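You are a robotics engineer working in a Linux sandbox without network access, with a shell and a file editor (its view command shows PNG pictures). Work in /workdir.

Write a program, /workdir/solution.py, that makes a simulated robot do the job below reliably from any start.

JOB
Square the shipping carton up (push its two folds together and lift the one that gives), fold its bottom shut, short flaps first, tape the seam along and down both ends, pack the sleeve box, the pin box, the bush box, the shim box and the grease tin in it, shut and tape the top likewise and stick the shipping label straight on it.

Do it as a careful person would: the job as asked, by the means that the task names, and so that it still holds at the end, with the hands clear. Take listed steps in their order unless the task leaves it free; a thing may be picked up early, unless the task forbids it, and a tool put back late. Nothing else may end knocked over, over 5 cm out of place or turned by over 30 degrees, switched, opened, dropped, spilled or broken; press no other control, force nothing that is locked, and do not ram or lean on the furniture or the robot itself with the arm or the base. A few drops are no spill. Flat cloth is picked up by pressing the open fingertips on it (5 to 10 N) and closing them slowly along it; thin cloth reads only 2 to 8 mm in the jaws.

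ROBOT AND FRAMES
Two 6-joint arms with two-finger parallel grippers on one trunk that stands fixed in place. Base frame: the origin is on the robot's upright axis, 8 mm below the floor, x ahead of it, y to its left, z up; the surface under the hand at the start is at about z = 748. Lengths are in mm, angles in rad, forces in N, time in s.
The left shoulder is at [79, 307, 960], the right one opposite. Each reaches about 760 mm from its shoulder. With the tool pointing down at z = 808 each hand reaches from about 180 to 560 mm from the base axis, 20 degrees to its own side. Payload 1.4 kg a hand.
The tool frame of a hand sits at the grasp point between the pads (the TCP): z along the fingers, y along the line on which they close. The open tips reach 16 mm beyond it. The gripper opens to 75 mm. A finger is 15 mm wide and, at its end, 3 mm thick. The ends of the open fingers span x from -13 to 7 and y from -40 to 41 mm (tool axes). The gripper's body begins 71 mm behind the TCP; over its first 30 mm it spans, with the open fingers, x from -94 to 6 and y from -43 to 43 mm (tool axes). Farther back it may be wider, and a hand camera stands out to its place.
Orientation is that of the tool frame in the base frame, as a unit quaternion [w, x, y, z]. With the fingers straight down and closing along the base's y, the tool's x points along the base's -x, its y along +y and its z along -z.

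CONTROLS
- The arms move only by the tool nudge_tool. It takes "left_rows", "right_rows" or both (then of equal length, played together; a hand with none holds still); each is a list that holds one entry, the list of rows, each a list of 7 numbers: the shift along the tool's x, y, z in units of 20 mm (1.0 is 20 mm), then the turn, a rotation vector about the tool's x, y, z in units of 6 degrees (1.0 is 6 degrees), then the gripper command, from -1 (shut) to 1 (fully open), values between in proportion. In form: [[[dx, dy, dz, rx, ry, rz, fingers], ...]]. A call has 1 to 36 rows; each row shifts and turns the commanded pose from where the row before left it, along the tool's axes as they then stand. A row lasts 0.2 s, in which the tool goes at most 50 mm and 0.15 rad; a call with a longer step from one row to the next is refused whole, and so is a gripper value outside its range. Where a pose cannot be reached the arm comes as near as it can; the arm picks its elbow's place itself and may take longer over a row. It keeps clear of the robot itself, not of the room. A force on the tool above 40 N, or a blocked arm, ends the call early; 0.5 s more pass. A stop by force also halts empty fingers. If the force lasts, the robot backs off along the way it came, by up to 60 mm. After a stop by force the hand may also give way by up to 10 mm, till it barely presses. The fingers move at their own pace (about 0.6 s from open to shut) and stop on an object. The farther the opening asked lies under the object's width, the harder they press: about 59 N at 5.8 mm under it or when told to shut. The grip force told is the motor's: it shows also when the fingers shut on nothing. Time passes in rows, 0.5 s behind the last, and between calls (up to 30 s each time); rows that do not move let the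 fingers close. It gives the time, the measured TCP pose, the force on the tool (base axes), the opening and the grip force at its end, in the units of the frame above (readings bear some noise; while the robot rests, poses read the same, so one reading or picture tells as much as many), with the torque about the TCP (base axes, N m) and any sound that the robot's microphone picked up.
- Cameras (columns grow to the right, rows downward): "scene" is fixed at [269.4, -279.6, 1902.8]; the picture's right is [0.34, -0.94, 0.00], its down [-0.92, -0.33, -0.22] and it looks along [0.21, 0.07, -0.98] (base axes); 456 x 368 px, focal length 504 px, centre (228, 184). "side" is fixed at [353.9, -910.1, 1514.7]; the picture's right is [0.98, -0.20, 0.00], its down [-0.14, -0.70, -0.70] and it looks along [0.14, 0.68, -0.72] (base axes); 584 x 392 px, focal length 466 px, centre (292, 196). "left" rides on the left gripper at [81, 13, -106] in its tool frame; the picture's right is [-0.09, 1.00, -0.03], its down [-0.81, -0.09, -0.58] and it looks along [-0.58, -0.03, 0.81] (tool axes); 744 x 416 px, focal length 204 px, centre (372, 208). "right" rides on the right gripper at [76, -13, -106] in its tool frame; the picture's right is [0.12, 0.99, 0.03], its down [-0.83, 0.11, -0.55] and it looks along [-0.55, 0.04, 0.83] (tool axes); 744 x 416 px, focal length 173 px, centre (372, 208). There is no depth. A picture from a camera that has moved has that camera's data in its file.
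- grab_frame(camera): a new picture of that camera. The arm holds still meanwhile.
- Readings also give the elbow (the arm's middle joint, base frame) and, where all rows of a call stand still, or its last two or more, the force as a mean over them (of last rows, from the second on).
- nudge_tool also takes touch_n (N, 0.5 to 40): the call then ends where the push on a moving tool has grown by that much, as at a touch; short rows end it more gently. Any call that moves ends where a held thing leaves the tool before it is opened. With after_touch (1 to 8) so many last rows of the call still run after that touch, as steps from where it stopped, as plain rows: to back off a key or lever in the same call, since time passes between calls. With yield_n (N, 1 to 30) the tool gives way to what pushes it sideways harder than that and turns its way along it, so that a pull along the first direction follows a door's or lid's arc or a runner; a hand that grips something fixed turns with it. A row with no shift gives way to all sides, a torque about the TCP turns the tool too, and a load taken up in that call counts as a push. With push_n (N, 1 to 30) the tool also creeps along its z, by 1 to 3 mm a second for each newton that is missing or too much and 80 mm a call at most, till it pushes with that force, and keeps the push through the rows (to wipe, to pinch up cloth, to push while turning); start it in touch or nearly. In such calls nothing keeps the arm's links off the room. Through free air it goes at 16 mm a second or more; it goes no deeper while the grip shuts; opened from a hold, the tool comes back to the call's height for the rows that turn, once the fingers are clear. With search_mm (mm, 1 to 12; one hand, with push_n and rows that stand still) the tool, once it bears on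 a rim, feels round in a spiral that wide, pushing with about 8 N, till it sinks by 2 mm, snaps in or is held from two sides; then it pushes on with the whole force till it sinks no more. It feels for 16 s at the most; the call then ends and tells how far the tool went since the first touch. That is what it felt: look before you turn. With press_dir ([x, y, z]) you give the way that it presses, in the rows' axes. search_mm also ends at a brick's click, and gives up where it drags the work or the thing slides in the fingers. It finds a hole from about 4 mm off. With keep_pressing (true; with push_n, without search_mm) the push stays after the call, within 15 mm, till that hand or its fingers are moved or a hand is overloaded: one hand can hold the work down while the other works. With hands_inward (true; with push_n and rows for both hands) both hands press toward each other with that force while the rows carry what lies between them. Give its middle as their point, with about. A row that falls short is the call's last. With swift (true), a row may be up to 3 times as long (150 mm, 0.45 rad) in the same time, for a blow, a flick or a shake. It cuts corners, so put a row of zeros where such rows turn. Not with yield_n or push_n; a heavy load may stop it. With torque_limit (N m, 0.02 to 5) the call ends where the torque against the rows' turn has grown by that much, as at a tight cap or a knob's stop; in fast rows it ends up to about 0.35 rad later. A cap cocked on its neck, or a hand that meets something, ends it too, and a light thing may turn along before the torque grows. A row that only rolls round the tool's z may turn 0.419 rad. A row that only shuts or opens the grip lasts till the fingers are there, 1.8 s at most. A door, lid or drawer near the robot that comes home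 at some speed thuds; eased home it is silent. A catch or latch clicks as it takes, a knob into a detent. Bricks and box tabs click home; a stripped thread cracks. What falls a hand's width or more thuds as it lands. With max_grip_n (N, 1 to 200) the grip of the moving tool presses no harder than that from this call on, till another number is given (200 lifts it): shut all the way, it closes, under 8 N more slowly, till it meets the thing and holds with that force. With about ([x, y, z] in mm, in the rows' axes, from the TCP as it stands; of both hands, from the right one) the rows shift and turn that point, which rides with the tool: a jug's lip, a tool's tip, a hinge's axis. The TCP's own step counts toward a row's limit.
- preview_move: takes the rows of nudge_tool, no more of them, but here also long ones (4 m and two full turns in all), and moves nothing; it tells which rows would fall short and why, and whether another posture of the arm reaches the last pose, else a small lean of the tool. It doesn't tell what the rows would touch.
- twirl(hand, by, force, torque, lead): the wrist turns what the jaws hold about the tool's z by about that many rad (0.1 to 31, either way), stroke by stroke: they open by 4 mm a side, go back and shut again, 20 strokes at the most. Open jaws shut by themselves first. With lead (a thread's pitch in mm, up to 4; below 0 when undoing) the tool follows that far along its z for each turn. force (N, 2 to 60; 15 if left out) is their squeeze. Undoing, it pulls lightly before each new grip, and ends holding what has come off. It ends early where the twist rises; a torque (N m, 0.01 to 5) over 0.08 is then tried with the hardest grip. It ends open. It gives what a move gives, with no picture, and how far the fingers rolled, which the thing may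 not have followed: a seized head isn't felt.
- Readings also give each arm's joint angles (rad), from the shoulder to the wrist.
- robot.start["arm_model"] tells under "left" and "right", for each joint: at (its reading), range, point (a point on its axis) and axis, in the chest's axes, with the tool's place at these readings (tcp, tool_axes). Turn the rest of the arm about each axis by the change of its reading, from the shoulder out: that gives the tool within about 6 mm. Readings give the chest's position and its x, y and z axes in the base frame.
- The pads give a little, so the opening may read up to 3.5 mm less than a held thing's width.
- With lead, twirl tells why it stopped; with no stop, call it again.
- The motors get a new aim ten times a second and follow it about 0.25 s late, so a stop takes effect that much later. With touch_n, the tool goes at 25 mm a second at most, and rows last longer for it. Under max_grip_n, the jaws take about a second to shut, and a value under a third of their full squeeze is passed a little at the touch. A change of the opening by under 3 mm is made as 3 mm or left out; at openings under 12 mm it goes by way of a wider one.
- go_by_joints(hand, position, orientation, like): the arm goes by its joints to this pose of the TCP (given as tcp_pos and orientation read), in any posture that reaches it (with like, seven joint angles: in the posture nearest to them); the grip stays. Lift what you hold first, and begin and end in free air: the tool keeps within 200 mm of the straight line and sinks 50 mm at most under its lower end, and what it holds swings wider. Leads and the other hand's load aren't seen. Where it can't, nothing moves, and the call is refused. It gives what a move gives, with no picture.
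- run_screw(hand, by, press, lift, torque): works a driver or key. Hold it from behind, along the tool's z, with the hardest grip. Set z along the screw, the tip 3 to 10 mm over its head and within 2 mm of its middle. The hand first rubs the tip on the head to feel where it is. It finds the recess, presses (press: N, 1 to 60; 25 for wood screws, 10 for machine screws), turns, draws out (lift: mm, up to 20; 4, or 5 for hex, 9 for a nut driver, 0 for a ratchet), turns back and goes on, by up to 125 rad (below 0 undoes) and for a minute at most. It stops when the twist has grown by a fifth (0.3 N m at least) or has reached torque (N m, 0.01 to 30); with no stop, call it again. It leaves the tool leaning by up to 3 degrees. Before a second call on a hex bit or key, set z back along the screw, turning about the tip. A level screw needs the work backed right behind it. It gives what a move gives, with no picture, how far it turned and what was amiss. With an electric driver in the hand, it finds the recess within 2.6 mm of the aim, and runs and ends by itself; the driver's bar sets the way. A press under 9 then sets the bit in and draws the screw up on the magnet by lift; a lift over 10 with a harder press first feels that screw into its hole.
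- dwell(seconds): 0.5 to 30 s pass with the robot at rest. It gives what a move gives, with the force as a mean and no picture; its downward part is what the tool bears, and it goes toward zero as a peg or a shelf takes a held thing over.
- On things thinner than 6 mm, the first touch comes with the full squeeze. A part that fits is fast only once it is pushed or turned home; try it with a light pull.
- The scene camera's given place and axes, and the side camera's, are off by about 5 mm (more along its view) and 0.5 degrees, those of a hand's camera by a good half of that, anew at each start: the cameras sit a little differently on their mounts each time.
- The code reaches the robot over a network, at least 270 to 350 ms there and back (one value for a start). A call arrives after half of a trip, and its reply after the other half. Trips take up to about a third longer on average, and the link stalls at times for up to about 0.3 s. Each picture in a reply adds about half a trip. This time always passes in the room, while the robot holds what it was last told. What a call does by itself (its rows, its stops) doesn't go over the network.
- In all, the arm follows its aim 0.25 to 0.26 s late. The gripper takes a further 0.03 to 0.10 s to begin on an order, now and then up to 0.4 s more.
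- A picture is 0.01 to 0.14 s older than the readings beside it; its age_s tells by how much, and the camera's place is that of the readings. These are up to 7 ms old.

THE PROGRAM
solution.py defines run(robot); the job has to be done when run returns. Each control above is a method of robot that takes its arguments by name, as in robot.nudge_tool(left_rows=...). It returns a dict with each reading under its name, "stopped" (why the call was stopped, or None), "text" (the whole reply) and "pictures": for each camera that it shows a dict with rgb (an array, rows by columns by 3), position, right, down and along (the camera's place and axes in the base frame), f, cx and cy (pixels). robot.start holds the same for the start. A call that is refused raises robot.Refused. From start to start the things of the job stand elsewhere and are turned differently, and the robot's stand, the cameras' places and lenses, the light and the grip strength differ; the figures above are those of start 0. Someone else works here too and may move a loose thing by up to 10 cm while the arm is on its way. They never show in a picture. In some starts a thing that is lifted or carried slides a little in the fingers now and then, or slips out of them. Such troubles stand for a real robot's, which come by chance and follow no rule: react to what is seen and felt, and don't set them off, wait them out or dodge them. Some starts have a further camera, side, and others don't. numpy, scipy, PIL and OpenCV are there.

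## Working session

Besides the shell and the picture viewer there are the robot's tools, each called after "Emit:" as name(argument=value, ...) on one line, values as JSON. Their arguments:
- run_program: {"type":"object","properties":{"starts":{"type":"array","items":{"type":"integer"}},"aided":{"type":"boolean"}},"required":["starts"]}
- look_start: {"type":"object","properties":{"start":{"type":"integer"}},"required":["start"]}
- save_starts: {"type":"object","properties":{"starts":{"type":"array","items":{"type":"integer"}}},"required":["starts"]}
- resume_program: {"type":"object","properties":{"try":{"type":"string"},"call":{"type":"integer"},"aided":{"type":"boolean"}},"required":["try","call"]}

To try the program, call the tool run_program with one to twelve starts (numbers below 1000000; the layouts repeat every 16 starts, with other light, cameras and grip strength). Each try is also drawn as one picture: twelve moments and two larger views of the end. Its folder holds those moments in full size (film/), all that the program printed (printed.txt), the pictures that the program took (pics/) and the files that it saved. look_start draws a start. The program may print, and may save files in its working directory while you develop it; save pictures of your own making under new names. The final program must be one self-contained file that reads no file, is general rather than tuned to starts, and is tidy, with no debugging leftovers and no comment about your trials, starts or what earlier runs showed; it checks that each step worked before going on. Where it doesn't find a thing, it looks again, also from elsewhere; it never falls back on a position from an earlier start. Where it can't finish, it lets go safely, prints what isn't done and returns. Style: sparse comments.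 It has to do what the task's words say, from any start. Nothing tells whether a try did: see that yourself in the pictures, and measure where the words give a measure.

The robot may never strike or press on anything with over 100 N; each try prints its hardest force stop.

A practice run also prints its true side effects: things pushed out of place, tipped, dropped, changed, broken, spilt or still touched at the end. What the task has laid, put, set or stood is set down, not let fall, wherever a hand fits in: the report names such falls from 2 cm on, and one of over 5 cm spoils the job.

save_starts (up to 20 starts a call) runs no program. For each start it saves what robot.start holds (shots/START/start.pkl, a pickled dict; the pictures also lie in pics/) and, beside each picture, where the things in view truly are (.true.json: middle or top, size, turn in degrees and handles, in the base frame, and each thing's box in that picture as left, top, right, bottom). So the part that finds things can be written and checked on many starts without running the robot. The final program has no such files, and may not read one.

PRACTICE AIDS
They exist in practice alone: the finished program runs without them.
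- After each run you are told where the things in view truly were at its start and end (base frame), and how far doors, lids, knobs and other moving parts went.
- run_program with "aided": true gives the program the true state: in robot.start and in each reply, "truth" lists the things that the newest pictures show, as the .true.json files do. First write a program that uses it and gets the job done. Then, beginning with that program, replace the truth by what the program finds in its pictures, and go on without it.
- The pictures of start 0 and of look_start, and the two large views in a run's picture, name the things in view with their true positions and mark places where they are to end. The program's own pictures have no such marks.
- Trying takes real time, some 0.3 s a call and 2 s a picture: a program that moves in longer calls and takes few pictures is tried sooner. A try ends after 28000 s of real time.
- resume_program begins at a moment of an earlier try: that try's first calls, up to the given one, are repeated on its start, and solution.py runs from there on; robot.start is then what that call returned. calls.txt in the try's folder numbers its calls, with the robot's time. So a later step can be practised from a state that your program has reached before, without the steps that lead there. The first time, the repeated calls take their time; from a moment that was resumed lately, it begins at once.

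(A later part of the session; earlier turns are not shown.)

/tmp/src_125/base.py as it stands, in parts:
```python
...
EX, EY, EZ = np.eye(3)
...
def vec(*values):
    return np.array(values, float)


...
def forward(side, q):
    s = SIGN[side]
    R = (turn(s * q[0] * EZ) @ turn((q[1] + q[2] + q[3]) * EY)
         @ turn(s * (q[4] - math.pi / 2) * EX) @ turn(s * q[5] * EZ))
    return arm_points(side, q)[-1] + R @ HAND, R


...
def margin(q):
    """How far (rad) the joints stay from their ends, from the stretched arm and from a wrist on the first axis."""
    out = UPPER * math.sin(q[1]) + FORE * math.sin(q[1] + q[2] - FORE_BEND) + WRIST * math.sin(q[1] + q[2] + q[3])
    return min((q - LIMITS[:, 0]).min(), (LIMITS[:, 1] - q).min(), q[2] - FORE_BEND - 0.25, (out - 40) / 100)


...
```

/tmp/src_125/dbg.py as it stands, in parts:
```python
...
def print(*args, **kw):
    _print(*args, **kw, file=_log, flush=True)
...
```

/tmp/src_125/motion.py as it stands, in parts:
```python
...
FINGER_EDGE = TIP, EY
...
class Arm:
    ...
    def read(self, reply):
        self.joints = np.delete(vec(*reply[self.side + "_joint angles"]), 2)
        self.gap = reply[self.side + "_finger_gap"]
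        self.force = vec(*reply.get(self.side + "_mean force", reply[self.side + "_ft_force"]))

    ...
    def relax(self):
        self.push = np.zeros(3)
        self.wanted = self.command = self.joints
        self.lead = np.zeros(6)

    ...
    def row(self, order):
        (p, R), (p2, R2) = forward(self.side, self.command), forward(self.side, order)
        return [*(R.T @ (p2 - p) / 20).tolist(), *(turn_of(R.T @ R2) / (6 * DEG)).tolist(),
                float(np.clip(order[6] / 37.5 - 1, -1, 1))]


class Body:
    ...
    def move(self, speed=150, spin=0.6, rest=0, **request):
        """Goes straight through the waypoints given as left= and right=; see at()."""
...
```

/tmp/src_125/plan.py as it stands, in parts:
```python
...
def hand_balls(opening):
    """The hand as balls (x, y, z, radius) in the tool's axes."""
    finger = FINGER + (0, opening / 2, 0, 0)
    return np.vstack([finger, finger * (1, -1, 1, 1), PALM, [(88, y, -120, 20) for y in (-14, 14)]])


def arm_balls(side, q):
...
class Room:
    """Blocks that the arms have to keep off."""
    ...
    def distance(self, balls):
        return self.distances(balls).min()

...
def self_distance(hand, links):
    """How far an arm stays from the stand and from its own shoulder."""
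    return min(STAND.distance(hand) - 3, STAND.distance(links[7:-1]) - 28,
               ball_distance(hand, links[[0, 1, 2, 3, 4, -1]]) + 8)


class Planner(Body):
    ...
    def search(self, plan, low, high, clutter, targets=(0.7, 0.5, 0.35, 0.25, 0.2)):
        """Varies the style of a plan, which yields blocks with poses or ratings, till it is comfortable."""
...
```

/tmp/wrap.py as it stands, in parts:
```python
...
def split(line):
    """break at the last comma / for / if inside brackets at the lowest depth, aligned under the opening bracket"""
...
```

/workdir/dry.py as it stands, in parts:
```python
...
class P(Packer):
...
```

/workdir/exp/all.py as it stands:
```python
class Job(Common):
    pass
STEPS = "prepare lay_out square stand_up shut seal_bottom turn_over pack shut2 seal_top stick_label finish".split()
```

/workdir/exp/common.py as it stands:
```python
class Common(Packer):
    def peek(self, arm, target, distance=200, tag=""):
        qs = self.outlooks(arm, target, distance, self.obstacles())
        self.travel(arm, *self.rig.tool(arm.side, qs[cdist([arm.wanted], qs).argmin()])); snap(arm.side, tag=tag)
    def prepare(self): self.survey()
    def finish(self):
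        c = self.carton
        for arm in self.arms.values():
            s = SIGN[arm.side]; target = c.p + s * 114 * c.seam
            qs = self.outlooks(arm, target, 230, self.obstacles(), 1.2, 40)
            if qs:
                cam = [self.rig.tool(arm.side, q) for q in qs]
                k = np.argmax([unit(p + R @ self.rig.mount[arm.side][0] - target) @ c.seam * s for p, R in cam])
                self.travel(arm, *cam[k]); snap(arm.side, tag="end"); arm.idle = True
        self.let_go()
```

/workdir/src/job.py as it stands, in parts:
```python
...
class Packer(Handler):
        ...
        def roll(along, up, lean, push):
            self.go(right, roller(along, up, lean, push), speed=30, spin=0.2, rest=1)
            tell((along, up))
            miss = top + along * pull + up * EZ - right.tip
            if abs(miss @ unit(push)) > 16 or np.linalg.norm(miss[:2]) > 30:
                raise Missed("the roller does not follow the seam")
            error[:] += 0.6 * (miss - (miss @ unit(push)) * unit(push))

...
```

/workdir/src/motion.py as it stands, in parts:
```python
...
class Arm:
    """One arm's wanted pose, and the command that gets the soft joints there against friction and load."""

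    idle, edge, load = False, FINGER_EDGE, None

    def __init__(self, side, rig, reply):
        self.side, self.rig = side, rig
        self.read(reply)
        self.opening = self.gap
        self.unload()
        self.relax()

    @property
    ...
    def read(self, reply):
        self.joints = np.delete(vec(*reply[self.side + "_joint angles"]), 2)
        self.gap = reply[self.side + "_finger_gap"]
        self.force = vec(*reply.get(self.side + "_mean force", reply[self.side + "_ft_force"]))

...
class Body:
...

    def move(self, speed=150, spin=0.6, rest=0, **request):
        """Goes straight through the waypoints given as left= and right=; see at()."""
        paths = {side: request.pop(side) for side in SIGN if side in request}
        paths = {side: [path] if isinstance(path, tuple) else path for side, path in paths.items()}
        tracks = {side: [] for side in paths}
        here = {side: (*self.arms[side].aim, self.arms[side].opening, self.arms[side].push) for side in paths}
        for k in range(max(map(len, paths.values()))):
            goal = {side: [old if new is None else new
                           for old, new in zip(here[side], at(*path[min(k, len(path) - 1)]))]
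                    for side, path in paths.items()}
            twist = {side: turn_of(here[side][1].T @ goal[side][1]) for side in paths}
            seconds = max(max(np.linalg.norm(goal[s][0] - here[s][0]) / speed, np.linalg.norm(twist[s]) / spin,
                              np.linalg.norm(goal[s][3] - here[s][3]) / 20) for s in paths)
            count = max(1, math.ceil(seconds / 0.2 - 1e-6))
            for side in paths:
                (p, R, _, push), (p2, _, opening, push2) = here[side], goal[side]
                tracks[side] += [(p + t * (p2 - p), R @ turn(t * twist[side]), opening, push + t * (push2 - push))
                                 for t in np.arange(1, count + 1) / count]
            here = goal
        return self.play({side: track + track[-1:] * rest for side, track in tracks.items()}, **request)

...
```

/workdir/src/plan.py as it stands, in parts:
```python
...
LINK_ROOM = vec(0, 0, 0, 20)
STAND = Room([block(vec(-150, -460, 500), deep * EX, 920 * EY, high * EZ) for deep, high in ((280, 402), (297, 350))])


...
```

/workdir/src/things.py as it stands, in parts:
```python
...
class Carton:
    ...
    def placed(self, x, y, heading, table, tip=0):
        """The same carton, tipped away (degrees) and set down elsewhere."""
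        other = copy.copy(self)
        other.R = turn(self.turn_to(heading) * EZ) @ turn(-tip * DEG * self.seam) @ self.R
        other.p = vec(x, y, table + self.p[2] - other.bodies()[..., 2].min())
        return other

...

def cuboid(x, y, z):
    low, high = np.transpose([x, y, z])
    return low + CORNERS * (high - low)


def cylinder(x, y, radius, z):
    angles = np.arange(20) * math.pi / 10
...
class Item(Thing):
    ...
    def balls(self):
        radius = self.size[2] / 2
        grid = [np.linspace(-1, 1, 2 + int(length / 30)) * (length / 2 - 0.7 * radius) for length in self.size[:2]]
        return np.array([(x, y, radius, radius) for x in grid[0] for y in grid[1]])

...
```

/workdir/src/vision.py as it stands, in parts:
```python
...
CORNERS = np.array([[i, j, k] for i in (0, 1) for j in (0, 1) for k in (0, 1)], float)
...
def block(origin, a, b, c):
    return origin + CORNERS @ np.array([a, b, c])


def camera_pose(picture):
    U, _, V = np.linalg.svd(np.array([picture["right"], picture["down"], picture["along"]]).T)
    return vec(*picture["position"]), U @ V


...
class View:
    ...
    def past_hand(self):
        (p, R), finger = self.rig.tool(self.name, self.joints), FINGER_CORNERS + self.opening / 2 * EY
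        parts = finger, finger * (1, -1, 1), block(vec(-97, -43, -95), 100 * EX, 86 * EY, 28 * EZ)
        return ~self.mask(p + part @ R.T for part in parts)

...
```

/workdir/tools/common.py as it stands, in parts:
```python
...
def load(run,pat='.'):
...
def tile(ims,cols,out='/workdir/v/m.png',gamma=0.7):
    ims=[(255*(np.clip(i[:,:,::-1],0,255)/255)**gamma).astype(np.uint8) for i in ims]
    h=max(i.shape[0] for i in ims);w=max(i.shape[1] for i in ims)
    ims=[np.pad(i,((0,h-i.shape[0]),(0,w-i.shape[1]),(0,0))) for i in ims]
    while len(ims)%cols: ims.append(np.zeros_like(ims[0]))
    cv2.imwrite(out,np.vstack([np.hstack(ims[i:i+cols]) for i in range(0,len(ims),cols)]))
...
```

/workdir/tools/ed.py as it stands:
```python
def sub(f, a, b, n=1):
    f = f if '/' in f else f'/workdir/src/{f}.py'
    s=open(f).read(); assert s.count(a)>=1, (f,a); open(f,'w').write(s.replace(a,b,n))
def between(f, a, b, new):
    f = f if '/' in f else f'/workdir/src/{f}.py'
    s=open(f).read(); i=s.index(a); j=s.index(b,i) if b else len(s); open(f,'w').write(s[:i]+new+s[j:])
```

View /workdir/start0/pics/000_side.png

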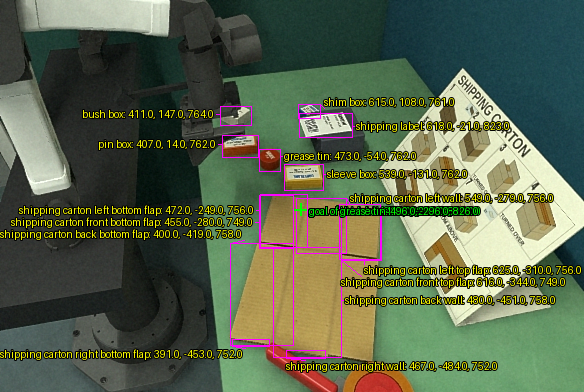

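```bash
cd /workdir && cat build.py | head -50; cat exp/e2.py | head -30; cat > exp/mast.py <<'E'
def run(robot):
    import pickle
    J = Body(robot); arm = J.right; chance = np.random.default_rng(1); out = []
    q0 = arm.joints
    while len(out) < 170:
        q1 = chance.uniform((0.3, -0.5, 0.5, -1.2, 0.6, -1.9), (0.6, 0.7, 2.4, 1.4, 2.6, 1.9))
        q2 = q1 + (2.3, 0, 0, 0, 0, 0)
        qs = [*np.linspace(q0, q1, 7)[1:], *np.linspace(q1, q2, 31)[1:]]
        if min(margin(q) for q in qs) < 0.05 or min(self_distance(*J.balls(arm, q)) for q in qs) < 25 or q1[1:4].sum() < 0.5:
            continue
        arm.command, rows = q0, []
        for q in qs:
            rows.append(arm.row(np.r_[q, 75])); arm.command = q
        try:
            text = robot.preview_move(right_rows=[rows])["text"]
        except Exception as e:
            text = "REFUSED " + str(e)
        out.append((np.array(qs), text))
    pickle.dump(out, open("mast.pkl", "wb"))
    print(out[0][1][:400]); print(out[1][1][:400])
E
./build.py exp/mast.py | tail -1
```

```text
#!/usr/bin/env python3
"""build.py exp/X.py [RUN[:start] MARK]: dev solution.py; with RUN MARK embeds the state after that step."""
import sys,glob,base64,zlib,pickle,os
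lib=[f for f in ('base','vision','motion','plan','things','sight','handle','job') if os.path.exists(f'/workdir/src/{f}.py')]
parts=[open(f'/workdir/src/{f}.py').read().strip('\n') for f in lib]
if sys.argv[1]=='final':
    import re
    parts.append(open('/workdir/src/main.py').read().strip('\n'))
    parts=[re.sub(r'(?m)^ *(if .*: )?(note|tell|snap)\(.*\)\n','',re.sub(r' *def tell\(.*\n.*\n.*\n\n','',p+'\n')).rstrip('\n') for p in parts]
else: parts+=[open('/workdir/src/dbg.py').read(),open('/workdir/exp/common.py').read(),open(sys.argv[1]).read()]
if len(sys.argv)>2:
    run,*st=sys.argv[2].split(':');d=glob.glob('/workdir/runs/%03d_*%s'%(int(run),'start'+st[0] if st else ''))[0]
    raw=open(f'{d}/mark_{sys.argv[3]}.pkl','rb').read()
    parts.append(f'RESUME = ({sys.argv[3]!r}, {base64.b64encode(zlib.compress(raw))!r})')
    print('resume try',os.path.basename(d),'call',pickle.loads(raw)[0])
open('/workdir/solution.py','w').write('\n\n\n'.join(parts)+'\n')
compile(open('/workdir/solution.py').read(),'solution.py','exec')
class Job(Common):
    def probe(self):
        rng = np.random.default_rng(1)
        data = []
        for k in range(14):
            s, o = ("left", "right") if k % 2 else ("right", "left")
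            def goto(side, p, R):
                x, y, z, w = Rotation.from_matrix(R).as_quat()
                self.last = self.robot.go_by_joints(hand=side, position=p.tolist(), orientation=[w, x, y, z])
                arm = self.arms[side]; arm.read(self.last); arm.command = inverse(side, p, R)
            goto(s, vec(330, -SIGN[s] * 380, 1000), down(0, 10))
            while True:
                p = vec(rng.uniform(330, 520), -SIGN[o] * rng.uniform(0, 200), rng.uniform(870, 950)); R = down(SIGN[o] * 30, rng.uniform(0, 50), rng.uniform(-90, 90), rng.uniform(-40, 40))
                if margin(inverse(o, p, R)) > .1: break
            goto(o, p, R)
            arm = self.arms[s]; q0 = arm.command
            for n in range(16):
                while True:
                    p2 = p + rng.normal(size=3) * 70 if n % 2 else vec(rng.uniform(100, 300), rng.uniform(-650, 650), rng.uniform(720, 950))
                    R2 = down(math.degrees(math.atan2(p2[1] + 300 * SIGN[s], p2[0] - 60)), rng.uniform(-30, 70), rng.uniform(-110, 110), rng.uniform(-50, 50))
                    q = inverse(s, p2, R2)
                    if margin(q) > .05: break
                rows = []; Q = []
                for t in np.arange(1, 37) / 36:
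                    Q.append(q0 + t * (q - q0)); rows.append(arm.row(np.r_[Q[-1], 75])); arm.command = Q[-1]
                arm.command = q0
                data.append((s, Q, self.arms[o].command, self.robot.preview_move(**{s + "_rows": [rows]})["text"]))
        pickle.dump(data, open("probe.pkl", "wb"))
STEPS = ["probe"]
```

Emit:
run_program(starts=[0], aided=true)

```text
start 0: the program crashed; ended at 0 s after 0 calls; force stops 0; side effects: none; picture: runs/128_start0/film.png
truly, at the start (base frame, mm): sleeve box middle [539.0, -131.0, 762.0], turned 173.0 degrees; shipping carton inside top [496.0, -296.0, 826.0], turned -112.0 degrees; pin box middle [407.0, 14.0, 762.0], turned -2.0 degrees; bush box middle [411.0, 147.0, 764.0], turned 132.0 degrees; shim box middle [615.0, 108.0, 761.0], turned -66.0 degrees; grease tin middle [473.0, -54.0, 762.0], turned -70.0 degrees; shipping label middle [618.0, -21.0, 823.0], turned -89.0 degrees; shipping carton front bottom flap middle [455.0, -280.0, 749.0], turned to 0.0 degrees (shut 90.0, open 0.0); shipping carton left bottom flap middle [472.0, -249.0, 756.0], turned to 0.0 degrees (shut 90.0, open 0.0); shipping carton back bottom flap middle [400.0, -419.0, 758.0], turned to 0.0 degrees (shut 90.0, open 0.0); shipping carton right bottom flap middle [391.0, -453.0, 752.0], turned to -0.0 degrees (shut 90.0, open 0.0); shipping carton left wall middle [549.0, -279.0, 756.0], turned to 2.0 degrees (shut 90.0, open 0.0); shipping carton back wall middle [480.0, -451.0, 758.0], turned to 178.0 degrees (shut 90.0, open 0.0); shipping carton right wall middle [467.0, -484.0, 752.0], turned to 2.0 degrees (shut 90.0, open 0.0); shipping carton left top flap middle [625.0, -310.0, 756.0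], turned to 0.0 degrees (shut 90.0, open 0.0); shipping carton front top flap middle [616.0, -344.0, 749.0], turned to 0.0 degrees (shut 90.0, open 0.0)
truly, at the end (base frame, mm): sleeve box middle [539.0, -131.0, 762.0], turned 173.0 degrees; shipping carton inside top [496.0, -296.0, 826.0], turned -112.0 degrees; pin box middle [407.0, 14.0, 762.0], turned -2.0 degrees; bush box middle [411.0, 147.0, 764.0], turned 132.0 degrees; shim box middle [615.0, 108.0, 761.0], turned -66.0 degrees; grease tin middle [473.0, -54.0, 762.0], turned -70.0 degrees; shipping label middle [618.0, -21.0, 823.0], turned -89.0 degrees; shipping carton front bottom flap middle [455.0, -280.0, 749.0], turned to 0.0 degrees (shut 90.0, open 0.0); shipping carton left bottom flap middle [472.0, -249.0, 756.0], turned to 0.0 degrees (shut 90.0, open 0.0); shipping carton back bottom flap middle [400.0, -419.0, 758.0], turned to 0.0 degrees (shut 90.0, open 0.0); shipping carton right bottom flap middle [391.0, -453.0, 752.0], turned to -0.0 degrees (shut 90.0, open 0.0); shipping carton left wall middle [549.0, -279.0, 756.0], turned to 2.0 degrees (shut 90.0, open 0.0); shipping carton back wall middle [480.0, -451.0, 758.0], turned to 178.0 degrees (shut 90.0, open 0.0); shipping carton right wall middle [467.0, -484.0, 752.0], turned to 2.0 degrees (shut 90.0, open 0.0); shipping carton left top flap middle [625.0, -310.0, 756.0], turned to 0.0 degrees (shut 90.0, open 0.0); shipping carton front top flap middle [616.0, -344.0, 749.0], turned to 0.0 degrees (shut 90.0, open 0.0)
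truly, parts that move: shipping carton front bottom flap turns from 90 (shut) to 0 (open) degrees: 0 at the start, 0 to 0 on the way, 0 at the end; shipping carton left bottom flap turns from 90 (shut) to 0 (open) degrees: 0 at the start, 0 to 0 on the way, 0 at the end; shipping carton back bottom flap turns from 90 (shut) to 0 (open) degrees: 0 at the start, 0 to 0 on the way, 0 at the end; shipping carton right bottom flap turns from 90 (shut) to 0 (open) degrees: -0 at the start, -0 to -0 on the way, -0 at the end; shipping carton left wall turns from 90 (shut) to 0 (open) degrees: 2 at the start, 2 to 2 on the way, 2 at the end; shipping carton back wall turns from 90 (shut) to 0 (open) degrees: 178 at the start, 178 to 178 on the way, 178 at the end; shipping carton right wall turns from 90 (shut) to 0 (open) degrees: 2 at the start, 2 to 2 on the way, 2 at the end; shipping carton left top flap turns from 90 (shut) to 0 (open) degrees: 0 at the start, 0 to 0 on the way, 0 at the end
Traceback (most recent call last):
  File "solution.py", line 2542, in run
    if min(margin(q) for q in qs) < 0.05 or min(self_distance(*J.balls(arm, q)) for q in qs) < 25 or q1[1:4].sum() < 0.5:
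                                            ~~~^^^^^^^^^^^^^^^^^^^^^^^^^^^^^^^^^^^^^^^^^^^^^
  File "solution.py", line 2542, in <genexpr>
    if min(margin(q) for q in qs) < 0.05 or min(self_distance(*J.balls(arm, q)) for q in qs) < 25 or q1[1:4].sum() < 0.5:
                                                               ^^^^^^^
AttributeError: 'Body' object has no attribute 'balls'
```

```bash
cd /workdir && sed -i 's/J = Body(robot)/J = Planner(robot)/' exp/mast.py && ./build.py exp/mast.py | tail -1
```

```text
(no output)
```

Emit:
run_program(starts=[0], aided=true)

```text
start 0: the program ran to its end; ended at 55 s after 170 calls; force stops 0; side effects: none; picture: runs/129_start0/film.png
truly, at the start (base frame, mm): sleeve box middle [539.0, -131.0, 762.0], turned 173.0 degrees; shipping carton inside top [496.0, -296.0, 826.0], turned -112.0 degrees; pin box middle [407.0, 14.0, 762.0], turned -2.0 degrees; bush box middle [411.0, 147.0, 764.0], turned 132.0 degrees; shim box middle [615.0, 108.0, 761.0], turned -66.0 degrees; grease tin middle [473.0, -54.0, 762.0], turned -70.0 degrees; shipping label middle [618.0, -21.0, 823.0], turned -89.0 degrees; shipping carton front bottom flap middle [455.0, -280.0, 749.0], turned to 0.0 degrees (shut 90.0, open 0.0); shipping carton left bottom flap middle [472.0, -249.0, 756.0], turned to 0.0 degrees (shut 90.0, open 0.0); shipping carton back bottom flap middle [400.0, -419.0, 758.0], turned to 0.0 degrees (shut 90.0, open 0.0); shipping carton right bottom flap middle [391.0, -453.0, 752.0], turned to -0.0 degrees (shut 90.0, open 0.0); shipping carton left wall middle [549.0, -279.0, 756.0], turned to 2.0 degrees (shut 90.0, open 0.0); shipping carton back wall middle [480.0, -451.0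, 758.0], turned to 178.0 degrees (shut 90.0, open 0.0); shipping carton right wall middle [467.0, -484.0, 752.0], turned to 2.0 degrees (shut 90.0, open 0.0); shipping carton left top flap middle [625.0, -310.0, 756.0], turned to 0.0 degrees (shut 90.0, open 0.0); shipping carton front top flap middle [616.0, -344.0, 749.0], turned to 0.0 degrees (shut 90.0, open 0.0)
truly, at the end (base frame, mm): sleeve box middle [539.0, -131.0, 762.0], turned 173.0 degrees; shipping carton inside top [496.0, -296.0, 826.0], turned -112.0 degrees; pin box middle [407.0, 14.0, 762.0], turned -2.0 degrees; bush box middle [411.0, 147.0, 764.0], turned 132.0 degrees; shim box middle [615.0, 108.0, 761.0], turned -66.0 degrees; grease tin middle [473.0, -54.0, 762.0], turned -70.0 degrees; shipping label middle [618.0, -21.0, 823.0], turned -89.0 degrees; shipping carton front bottom flap middle [455.0, -280.0, 749.0], turned to 0.0 degrees (shut 90.0, open 0.0); shipping carton left bottom flap middle [472.0, -249.0, 756.0], turned to 0.0 degrees (shut 90.0, open 0.0); shipping carton back bottom flap middle [400.0, -419.0, 758.0], turned to 0.0 degrees (shut 90.0, open 0.0); shipping carton right bottom flap middle [391.0, -453.0, 752.0], turned to -0.0 degrees (shut 90.0, open 0.0); shipping carton left wall middle [549.0, -279.0, 756.0], turned to 2.0 degrees (shut 90.0, open 0.0); shipping carton back wall middle [480.0, -451.0, 758.0], turned to 178.0 degrees (shut 90.0, open 0.0); shipping carton right wall middle [467.0, -484.0, 752.0], turned to 2.0 degrees (shut 90.0, open 0.0); shipping carton left top flap middle [625.0, -310.0, 756.0], turned to 0.0 degrees (shut 90.0, open 0.0); shipping carton front top flap middle [616.0, -344.0, 749.0], turned to 0.0 degrees (shut 90.0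, open 0.0)
truly, parts that move: shipping carton front bottom flap turns from 90 (shut) to 0 (open) degrees: 0 at the start, 0 to 0 on the way, 0 at the end; shipping carton left bottom flap turns from 90 (shut) to 0 (open) degrees: 0 at the start, 0 to 0 on the way, 0 at the end; shipping carton back bottom flap turns from 90 (shut) to 0 (open) degrees: 0 at the start, 0 to 0 on the way, 0 at the end; shipping carton right bottom flap turns from 90 (shut) to 0 (open) degrees: -0 at the start, -0 to -0 on the way, -0 at the end; shipping carton left wall turns from 90 (shut) to 0 (open) degrees: 2 at the start, 2 to 2 on the way, 2 at the end; shipping carton back wall turns from 90 (shut) to 0 (open) degrees: 178 at the start, 178 to 178 on the way, 178 at the end; shipping carton right wall turns from 90 (shut) to 0 (open) degrees: 2 at the start, 2 to 2 on the way, 2 at the end; shipping carton left top flap turns from 90 (shut) to 0 (open) degrees: 0 at the start, 0 to 0 on the way, 0 at the end
```

```bash
cd /workdir && cat runs/129_start0/printed.txt runs/129_start0/log.txt 2>/dev/null | cut -c1-420; cat > /tmp/mast.py <<'E'
exec(open('/workdir/tools/common.py').read())
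data=pickle.load(open('/workdir/runs/129_start0/mast.pkl','rb'))
B=lambda q:np.vstack([placed(hand_balls(75),*forward('right',q)),arm_balls('right',q)[:-1]])
free,hit=[],[]
for qs,text in data:
    m=re.search(r'[rR]ows? (\d+)',text)
    k=int(m.group(1))-1 if m and 'meet' in text else len(qs)
    free+=[B(q) for q in qs[max(6,k-12):k]]
    if k<len(qs) and re.search(r'meet the (\w+)',text).group(1)=='robot': hit.append((B(qs[k]),qs[k]))
print(len(free),len(hit))
F=np.vstack(free);F=F[(np.abs(F[:,0])<260)&(np.abs(F[:,1])<260)]
ims=[]
for z in (950,1050,1150,1250,1350,1450):
    im=np.zeros((400,400,3),np.uint8)
    for x,y,h,r in F[np.abs(F[:,2]-z)<F[:,3]+30]: cv2.circle(im,(int(200-y),int(200-x)),int(math.sqrt(r*r-max(0,abs(h-z)-30)**2)),(90,90,90),-1)
    for g in range(0,400,50): im[g,::4]=im[::4,g]=(0,255,0) if g!=200 else (255,0,0)
    ims.append(im)
tile(ims,3);pickle.dump((free,hit),open('/tmp/mast2.pkl','wb'))
E
OMP_NUM_THREADS=1 python3 /tmp/mast.py
```

```text
right hand would fall short: row 23, 24, 25, 26, 27, 28, 29, 30, 31, 32, 33, 34, 35, 36 (row 23: the arm would meet the robot's body; short by 18.0 mm and 0.035 rad; another posture of the arm reaches the last pose)
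right hand would fall short: row 16, 17, 18, 19, 20, 21, 22, 23, 24, 25, 26, 27, 28, 29, 30, 31, 32, 33, 34, 35, 36 (row 16: the arm would meet the other arm; short by 35.0 mm and 0.052 rad; another posture of the arm reaches the last pose)
1962 134
```

View /workdir/v/m.png

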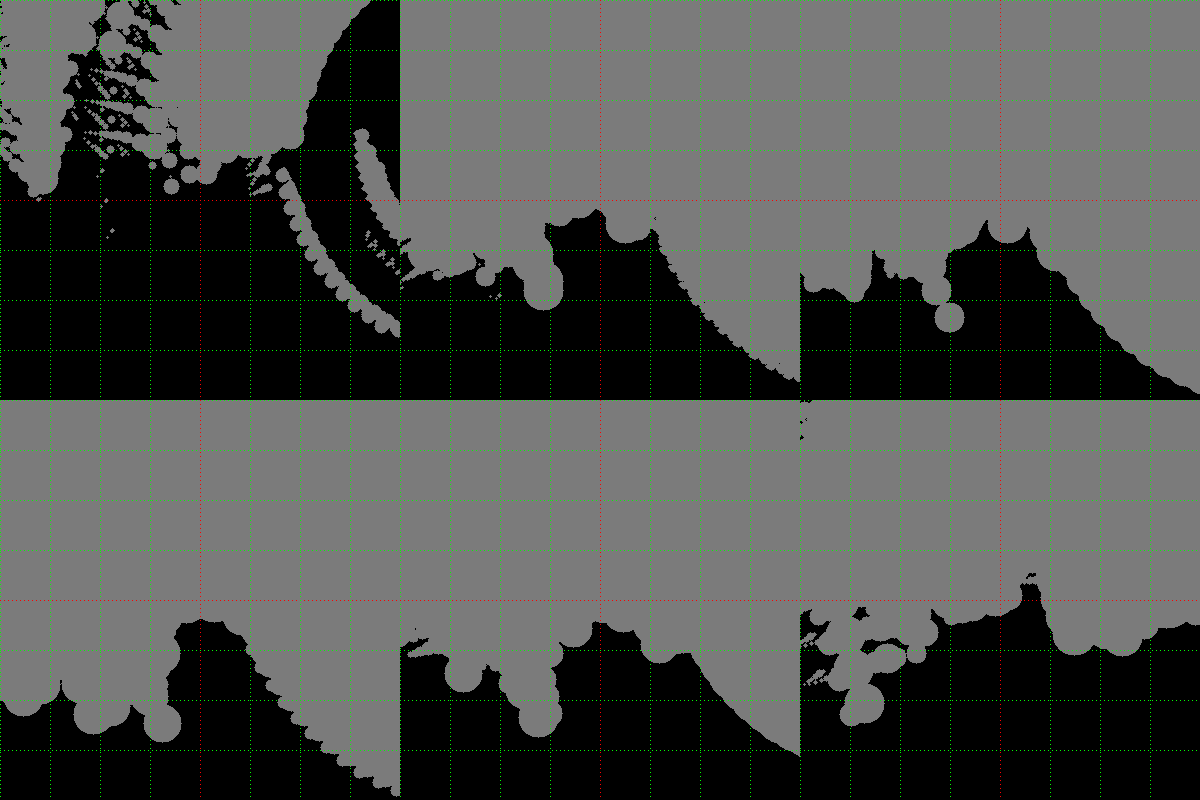

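```bash
cd /workdir && cat > /tmp/mast3.py <<'E'
exec(open('/workdir/tools/common.py').read())
free,hit=pickle.load(open('/tmp/mast2.pkl','rb'))
B=lambda q:np.vstack([placed(hand_balls(75),*forward('right',q)),arm_balls('right',q)[:-1]])
for a,c in (('127_start284',876),('121_start243',765),('126_start268',866)):
    f=open(f'runs/{a}/trace.pkl','rb')
    while True:
        n,arms,tr=pickle.load(f)
        if n==c: q=arms['right'][0];hit.append((B(q),q));b=B(q);print(a,q.round(2).tolist(),b[b[:,2].argmax()],b[b[:,0].argmin()]);break
mast=Room([cuboid((-70,-25),(-22,22),(900,1600))])
d=np.array([mast.distance(b) for b,q in hit]);print(np.sort(d).round())
print(np.sort([mast.distance(b) for b in free])[:20].round())
for (b,q),x in zip(hit,d):
    if x>15: print(round(x),q.round(2).tolist(),b[b[:,2].argmax()])
F=np.vstack(free);F=F[np.abs(F[:,1])<F[:,3]+20]
im=np.zeros((800,600,3),np.uint8)
for x,y,h,r in F: cv2.circle(im,(int(200+x),int(1700-h)),int(math.sqrt(r*r-max(0,abs(y)-20)**2)),(90,90,90),-1)
for g in range(0,800,100): im[g,::4]=im[::4,g%600]=(0,255,0)
tile([im[::2,::2]],1)
E
OMP_NUM_THREADS=1 python3 /tmp/mast3.py
```

```text
127_start284 [1.55, 0.08, 0.67, 1.22, 1.69, 0.26] [  65.4  -41.5 1476.8   30. ] [  18.9   31.7 1351.8   16. ]
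121_start243 [1.6, -0.12, 0.78, 1.03, 1.72, 0.26] [  55.5 -127.6 1510.5   30. ] [   8.6  -23.8 1409.5   16. ]
126_start268 [1.51, -0.1, 0.9, 1.12, 1.7, 0.31] [  74.1  -82.6 1475.    30. ] [  26.3  -92.9 1279.8   20. ]
[-27. -24. -23. -23. -23. -23. -21. -20. -19. -19. -19. -19. -19. -19. -19. -19. -18. -18. -18. -18. -17. -17. -17. -17. -16. -16. -16. -15. -14. -13. -13. -13. -13. -13. -13. -13. -13. -12. -12.
 -12. -12. -12. -11. -10. -10. -10. -10. -10. -10. -10. -10.  -9.  -8.  -8.  -8.  -8.  -7.  -7.  -6.  -6.  -6.  -6.  -5.  -5.  -5.  -5.  -5.  -5.  -5.  -4.  -4.  -4.  -4.  -4.  -2.  -2.  -2.  -2.
  -1.  -0.  -0.  -0.   0.   0.   0.   0.   0.   1.   1.   1.   1.   1.   1.   2.   2.   2.   3.   3.   3.   4.   6.   6.   7.   8.   8.   9.  11.  12.  13.  13.  13.  18.  18.  24.  24.  25.  26.
  29.  31.  33.  37.  40.  40.  41.  43.  44.  49.  49.  52.  52.  53.  53.  59.  65.  66.  69.  71.]
[-18. -17. -15.  -8.  -8.  -7.  -5.  -4.  -4.  -3.  -3.  -3.   0.   0.   1.   1.   1.   1.   1.   2.]
52 [1.66, -0.35, 1.21, -0.11, 1.93, -0.17] [  30.2 -112.6 1570.2   10. ]
71 [1.27, 0.1, 0.65, 0.07, 1.03, -1.4] [ 114.4   34.6 1640.8    1.5]
53 [1.56, 0.41, 0.55, -0.04, 1.34, -0.09] [  84.4  115.5 1536.1   10. ]
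49 [1.42, 0.11, 0.77, 0.67, 1.15, -1.39] [ 101.3  -29.  1492.2   30. ]
69 [1.77, -0.29, 0.86, 0.2, 1.5, 1.74] [ -26.9 -145.7 1663.9    1.5]
49 [1.33, -0.07, 0.68, 0.36, 1.12, -0.9] [ 106.6    4.2 1609.8    1.5]
65 [1.35, 0.32, 0.8, -0.2, 0.64, -1.59] [  46.3  164.1 1536.5    1.5]
44 [1.56, 0.24, 0.56, 0.9, 2.17, 1.58] [  62.4   -1.2 1487.    30. ]
59 [1.46, 0.06, 1.02, -0.46, 2.49, 1.75] [ 211.2   -3.2 1594.9    1.5]
66 [1.48, -0.03, 0.76, 0.25, 1.75, -1.4] [ 167.4    7.9 1607.6    1.5]
40 [1.38, -0.3, 1.09, 0.18, 1.33, 1.45] [  20.2  -37.4 1589.1    1.5]
37 [1.48, -0.12, 0.98, 0.74, 1.32, -1.57] [  80.   -91.3 1492.1   30. ]
26 [1.44, 0.1, 0.69, 0.13, 2.18, 1.89] [ 178.8   22.5 1627.5    1.5]
31 [1.77, -0.08, 0.86, 1.29, 2.21, -0.14] [  15.1  -79.9 1462.6   30. ]
24 [1.31, -0.37, 1.49, -0.54, 1.17, 0.92] [   1.   -44.4 1553.6    1.5]
53 [1.51, 0.28, 1.0, -0.7, 1.34, -1.84] [  79.1  109.4 1584.5    1.5]
43 [1.23, -0.43, 1.65, -0.55, 1.03, 1.64] [  14.   -52.  1528.8    1.5]
25 [1.52, 0.19, 1.19, -0.62, 0.83, 0.25] [  53.3  112.7 1477.6   10. ]
40 [1.17, -0.12, 0.89, 0.07, 1.57, 1.77] [ 128.3  -31.6 1644.3    1.5]
18 [1.3, -0.28, 0.95, 0.63, 1.0, 0.23] [  88.5 -197.6 1527.    30. ]
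24 [1.82, -0.39, 1.56, -0.39, 2.28, -0.12] [  31.4  -71.8 1511.3   10. ]
52 [1.5, -0.38, 1.17, -0.27, 2.1, 0.87] [ 109.7 -116.7 1646.2    1.5]
33 [2.34, -0.3, 0.8, 1.16, 2.45, 0.84] [   0.4 -238.2 1516.3   30. ]
29 [1.55, 0.08, 0.67, 1.22, 1.69, 0.26] [  65.4  -41.5 1476.8   30. ]
18 [1.6, -0.12, 0.78, 1.03, 1.72, 0.26] [  55.5 -127.6 1510.5   30. ]
41 [1.51, -0.1, 0.9, 1.12, 1.7, 0.31] [  74.1  -82.6 1475.    30. ]
```

View /workdir/v/m.png

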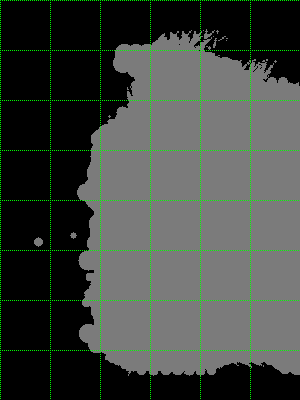

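```bash
cd /workdir && python3 - <<'E'
import glob,itertools,os
tot=0
for f in sorted(glob.glob('runs/1[0-2][0-9]_*/calls.txt')):
    L=[l.split() for l in open(f)]
    for k,g in itertools.groupby(L,key=lambda l:l[3] if len(l)>3 else ''):
        g=list(g)
        if k=='go_by_joints':
            tot+=1
            if len(g)%2: print(f,g[0])
print(tot)
E
grep -n "anchor()\|relax()" src/*.py; sed -n 1,40p src/dbg.py
cat > /tmp/mast4.py <<'E'
exec(open('/tmp/mast3.py').read().split('mast=')[0])
for x1 in (45,55,65):
  for y1 in (30,50,70):
    for z0 in (1440,1470):
        R=Room([cuboid((-90,-25),(-22,22),(900,1600)),cuboid((-90,x1),(-y1,y1),(z0,1580))])
        print(x1,y1,z0,np.sort([R.distance(b) for b,q in hit])[-5:].round(),np.sort([R.distance(b) for b in free])[:5].round())
E
OMP_NUM_THREADS=1 python3 /tmp/mast4.py | tail -18
```

```text
runs/127_start284/calls.txt ['877', '1909.7', 's', 'go_by_joints']
770
src/dbg.py:73:            getattr(J, name.rstrip('2'))(); J.anchor(); mark(name)
src/main.py:11:            packer.anchor()
src/motion.py:17:        self.relax()
src/motion.py:114:                self.anchor()
src/motion.py:124:            arm.relax()
import pickle, os, time, base64, zlib, traceback
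np.set_printoptions(precision=1, suppress=True, linewidth=200)
_print = print
_log = open("log.txt", "w")
def print(*args, **kw):
    _print(*args, **kw, file=_log, flush=True)
note = print
class Spy:
    def __init__(s, robot):
        s.r, s.start, s.Refused, s.n, s.truth, s.pics, s.tag = robot, robot.start, robot.Refused, 0, {}, 0, ""
        s.note(robot.start); s.sounds = []
    def note(s, reply):
        s.fresh = {t["name"]: t for t in reply.get("truth", [])}
        s.truth.update(s.fresh)
    def __getattr__(s, name):
        def call(**kw):
            s.n += 1
            reply = getattr(s.r, name)(**kw)
            s.note(reply)
            if reply.get("stopped"): print("STOP", s.n, reply["stopped"][:110])
            if "out of reach" in reply.get("text", "") and name == "nudge_tool": print("SHORT", s.n, reply["text"].split("arm can:")[1].split("\n")[0][:110])
            s.sounds += [w for l in reply.get("text", "").split("\n") if l.startswith("heard") for w in l[7:].split(", ")]
            if name != "grab_frame":
                open("text.txt", "a").write(f"{s.n} " + " | ".join(l for l in reply.get("text", "").split("\n") if not l.startswith(("left_", "right_", "chest"))) + " LAG " + str([np.round(1000 * (a.command - np.delete(reply[k + "_joint angles"], 2))).astype(int).tolist() for k, a in J.arms.items() if k + "_joint angles" in reply]) + "\n")
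                pickle.dump((s.n, {k: (np.delete(reply[k + "_joint angles"], 2), a.wanted, a.push, reply[k + "_finger_gap"]) for k, a in J.arms.items() if k + "_joint angles" in reply}, s.fresh), open("trace.pkl", "ab"))
            if name == "grab_frame":
                os.makedirs("d", exist_ok=True)
                pickle.dump(dict(pictures={kw["camera"]: reply["pictures"][kw["camera"]]}, truth=list(s.fresh.values()), rig=vars(J.rig)), open(f"d/{s.n:04d}_{kw['camera']}{s.tag}.pkl", "wb"))
            return reply
        return call
def snap(*cams, tag=""):
    S.tag = tag and "_" + tag
    for c in cams: S.grab_frame(camera=c)
    S.tag = ""
def _pack(o, memo):
    if isinstance(o, Spy): return ("__spy__",)
    if type(o).__name__ in globals() and type(o) is globals()[type(o).__name__] and hasattr(o, "__dict__"):
        if id(o) not in memo:
            memo[id(o)] = d = {"__cls__": type(o).__name__}
            d.update({k: _pack(v, memo) for k, v in vars(o).items()})
45 30 1440 [19. 20. 26. 29. 66.] [-19. -19. -19. -18. -18.]
45 30 1470 [23. 29. 30. 33. 66.] [-19. -18. -17. -16. -15.]
45 50 1440 [10. 12. 13. 13. 46.] [-29. -25. -24. -19. -19.]
45 50 1470 [13. 13. 14. 29. 46.] [-19. -18. -17. -16. -15.]
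45 70 1440 [ 9. 10. 12. 13. 27.] [-30. -29. -26. -26. -25.]
45 70 1470 [10. 12. 13. 16. 27.] [-30. -26. -20. -20. -20.]
55 30 1440 [17. 19. 26. 29. 66.] [-27. -25. -21. -19. -19.]
55 30 1470 [23. 26. 29. 33. 66.] [-25. -18. -17. -16. -15.]
55 50 1440 [ 9. 10. 12. 13. 46.] [-29. -27. -25. -25. -24.]
55 50 1470 [12. 13. 13. 29. 46.] [-25. -25. -18. -17. -17.]
55 70 1440 [ 9. 10. 12. 13. 27.] [-37. -32. -27. -26. -26.]
55 70 1470 [10. 12. 13. 16. 27.] [-32. -26. -26. -25. -24.]
65 30 1440 [16. 19. 26. 29. 66.] [-31. -29. -25. -20. -20.]
65 30 1470 [23. 23. 29. 33. 66.] [-25. -18. -17. -16. -15.]
65 50 1440 [ 9. 10. 12. 13. 46.] [-36. -31. -29. -27. -25.]
65 50 1470 [12. 13. 13. 29. 46.] [-25. -25. -19. -18. -17.]
65 70 1440 [ 9. 10. 12. 13. 27.] [-37. -36. -32. -31. -30.]
65 70 1470 [10. 12. 13. 16. 27.] [-34. -32. -30. -30. -28.]
```

```bash
cd /workdir && python3 - <<'E'
exec(open('/workdir/tools/ed.py').read())
sub('plan','''STAND = Room([block(vec(-150, -460, 500), deep * EX, 920 * EY, high * EZ) for deep, high in ((280, 402), (297, 350))])
''','''STAND = Room(cuboid((-150, 130), (-460, 460), (500, 902)), cuboid((-150, 147), (-460, 460), (500, 850)),
             cuboid((-90, -15), (-30, 30), (900, 1600)), cuboid((-90, 55), (-90, 90), (1440, 1600)))
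''')
cub='''def cuboid(x, y, z):
    low, high = np.transpose([x, y, z])
    return low + CORNERS * (high - low)


'''
sub('things',cub,'');sub('vision','def camera_pose(',cub+'def camera_pose(')
sub('vision','block(vec(-97, -43, -95), 100 * EX, 86 * EY, 28 * EZ)','cuboid((-97, 3), (-43, 43), (-95, -67))')
sub('motion','''    idle, edge, load = False, FINGER_EDGE, None
''','''    idle, edge, load, joints = False, FINGER_EDGE, None, None
''')
sub('motion','''        self.joints = np.delete(vec(*reply[self.side + "_joint angles"]), 2)
''','''        self.came_from, self.joints = self.joints, np.delete(vec(*reply[self.side + "_joint angles"]), 2)
''')
between('motion','''            arm.relax()
            p, R = forward(arm.side, arm.command)''','''    def move(self''','''            arm.relax()
            for retreat in (0, 0.03, 0.1, 0.3):
                q = arm.joints + np.clip(arm.came_from - arm.joints, -retreat, retreat)
                p, R = forward(arm.side, q)
                quaternion = np.roll(Rotation.from_matrix(R).as_quat(), 1).tolist()
                with contextlib.suppress(self.robot.Refused):
                    arm.read(self.robot.go_by_joints(hand=arm.side, position=p.tolist(), orientation=quaternion,
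                                                     like=np.insert(q, 2, 0).tolist()))
                    arm.wanted = arm.command = q
                    break

''')
E
cat dry.py; cat dryall; sed -n 590,597p src/job.py
```

```text
#!/usr/bin/env python3
"""dry.py L[/M]... : ideal rehearsal of the whole job on layout L (things) with table pose of layout M; -v verbose"""
exec(open('/workdir/tools/db.py').read())
import traceback
V='-v' in sys.argv
fit=lambda views,shape,guess,*a,**k:(np.array(guess,float),.8)
ang=inhand=lambda *a:''
snap=lambda *a,**k:0;evidence=lambda *a:np.ones(1)
Thing.seek=Carton.seek=Carton.check_flap=lambda *a:.6
Carton.reveals=lambda *a:slice(None)
class FakeView:
    def __init__(s,rig,name): s.rig,s.name=rig,name
    colours=np.full((2,2),RED)
    def mask(s,b): return s.colours>0
class P(Packer):
    def prepare(s): pass
    def finish(s): s.let_go()
    def pin_down(s,*a): return super().pin_down(*a[:2],False)
    heard=property(lambda s:11*['rip']+['snap'],lambda s,v:0)
    def view(s,c): return FakeView(s.rig,c)
    def take(s,arm,thing,hold):
        arm.floor=thing.width;super().take(arm,thing,hold)
    def put(s,arm,*a):
        super().put(arm,*a);arm.floor=0
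exec(open('/workdir/tools/stubs.py').read())
def read(s,reply,old=Arm.read):
    old(s,reply);s.gap=max(s.gap,getattr(s,'floor',0))
Arm.read=read
def check(arm,*a,step=Arm.step):
    o=step(arm,*a);m=margin(arm.wanted)
    if m<0 and step_name not in flagged: flagged.add(step_name);out.append(f'REACH:{step_name}:{arm.side[0]}:'+traceback.extract_stack()[-5].name+np.array2string(arm.wanted,precision=2))
    return o
Arm.step=check
def note(*a):
    if len(a)==4 and isinstance(a[2],float) and isinstance(a[3],str) and ' ' in a[0]:
        if V: print(*a,flush=True)
        w=a[0].split()
        if w[0]=='move' and w[2]!='carton': out.append(w[2][:2].upper()+('' if a[2]>.5 else '%d'%(10*a[2])))
        elif w[0]!='take' or a[2]<.5: out.append(w[0][:3]+('' if a[2]>.7 else '%d'%(10*a[2])))
    elif a and isinstance(a[0],str) and a[0] in('site','cannot'): out.append(f'{a[0]}{a[1]}{a[2]}')
    elif a and isinstance(a[0],str) and a[0]=='travel again': out.append('AGAIN')
if os.environ.get('X'): exec(open(os.environ['X']).read())
import cProfile,pstats;PR=cProfile.Profile()
if '-p' in sys.argv: PR.enable()
for L in [a for a in sys.argv[1:] if a[0]!='-']:
    J=scene(int(L.split(':')[1])%16 if ':' in L else int(L.split('/')[0]),P);out=[];flagged=set();t0=time.time()
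    if '/' in L:
        p,R,_=DB[int(L.split('/')[1])]['things']['table'];p=vec(*p[:2],J.bench.p[2]);D=R@J.bench.R.T;o=J.bench.p
        for t in J.standing: t.p,t.R=p+D@(t.p-o),D@t.R
    names=open('/workdir/exp/all.py').read().split('"')[-2].split();opt=dict(a[2:].split('=',1) for a in sys.argv if a[:2]=='--');key='/tmp/dry/'+L.replace('/','_')+'_'
    os.makedirs('/tmp/dry',exist_ok=True);J.robot.start={};J.robot.r.pop('pictures');J.last=J.robot.r
    if ':' in L:
        r,st,mk=L.split(':');bot=J.robot;vars(J).update(vars(state(f'{r}:{st}',mk)[2]));J.robot=bot;J.last=bot.r
        for a in J.arms.values(): a.floor=a.load.width if a.load else 0
        names=names[names.index(opt.pop('from')):] if 'from' in opt else names[names.index(mk)+1:]
        if 'do' in opt: exec(opt['do'])
    if 'from' in opt: J=pickle.load(open(key+opt['from'],'rb'));names=names[names.index(opt['from']):]
    if 'to' in opt: names=names[:names.index(opt['to'])+1]
    try:
        for step_name in names:
            pickle.dump(J,open(key+step_name,'wb'));getattr(J,step_name.rstrip('2'))()
    except Failure as e: out.append(f'FAIL {step_name}: {e}')
    except Exception as e: out.append(f'CRASH {step_name}: {e!r} line {traceback.extract_tb(e.__traceback__)[-1][1:3]}')
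    tile([plot(J,L,.4)],1,key+'end.png',gamma=1)
    print(L,*out,f"{J.robot.n}c {J.robot.r['time_s']:.0f}s cpu{time.time()-t0:.0f}",flush=True)
if '-p' in sys.argv: pstats.Stats(PR).sort_stats('cumtime').print_stats('<string>',24)
#!/bin/bash
export OMP_NUM_THREADS=1
printf '%s\n' ${@:-$(seq 0 15)} | xargs -P2 -n1 /workdir/dry.py 2>&1 | sort -n
            roll(126, up, 55, -5 * pull)
        self.go(right, roller(135, low - 6, 45), roller(170, low, 20), roller(240, low, 10), speed=60, spin=0.3, rest=1)
        tell("cut")
        self.go(left, at(push=NO_PUSH), steady(40, *style[3:]))
        right.edge, left.idle = FINGER_EDGE, True
        if 11 * "rip" + "snap" not in "".join(self.heard) or self.heard[last_end][-2:] != ["rip", "snap"]:
            raise Missed("the tape has not run out whole")
        carton.flaps = flaps
```

```bash
cd /workdir && python3 - <<'E'
exec(open('/workdir/tools/ed.py').read())
sub('/workdir/dry.py',"class P(Packer):","class Heard(list):\n    def __getitem__(s,k): return list(s)\nclass P(Packer):")
sub('/workdir/dry.py',"lambda s:11*['rip']+['snap']","lambda s:Heard(11*['rip']+['snap'])")
E
time ./dryall 0 12 | cut -c1-300; ./build.py exp/all.py
```

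```text
0 GR SL PI TA SL squ squ sta fol3 fol mov TA tap TA mov mov sta pac2 SL pac2 PI pac6 GR pac6 BU pac2 SH fol fol hol3 mov6 tap cannottape gunright-2.47 TA TA CRASH seal_top: TypeError("'float' object is not iterable") line (131, 'find') 456c 1191s cpu85
12 SL BU GR TA GR squ squ sta fol4 fol mov TA tap TA mov mov sta pac3 SL pac3 pac7 pac BU pac4 SH fol fol hol3 mov6 tap cannottape gunright-1.02 TA TA CRASH seal_top: TypeError("'float' object is not iterable") line (131, 'find') 434c 1151s cpu67
real	1m25.196s
user	2m30.082s
sys	0m0.416s
```

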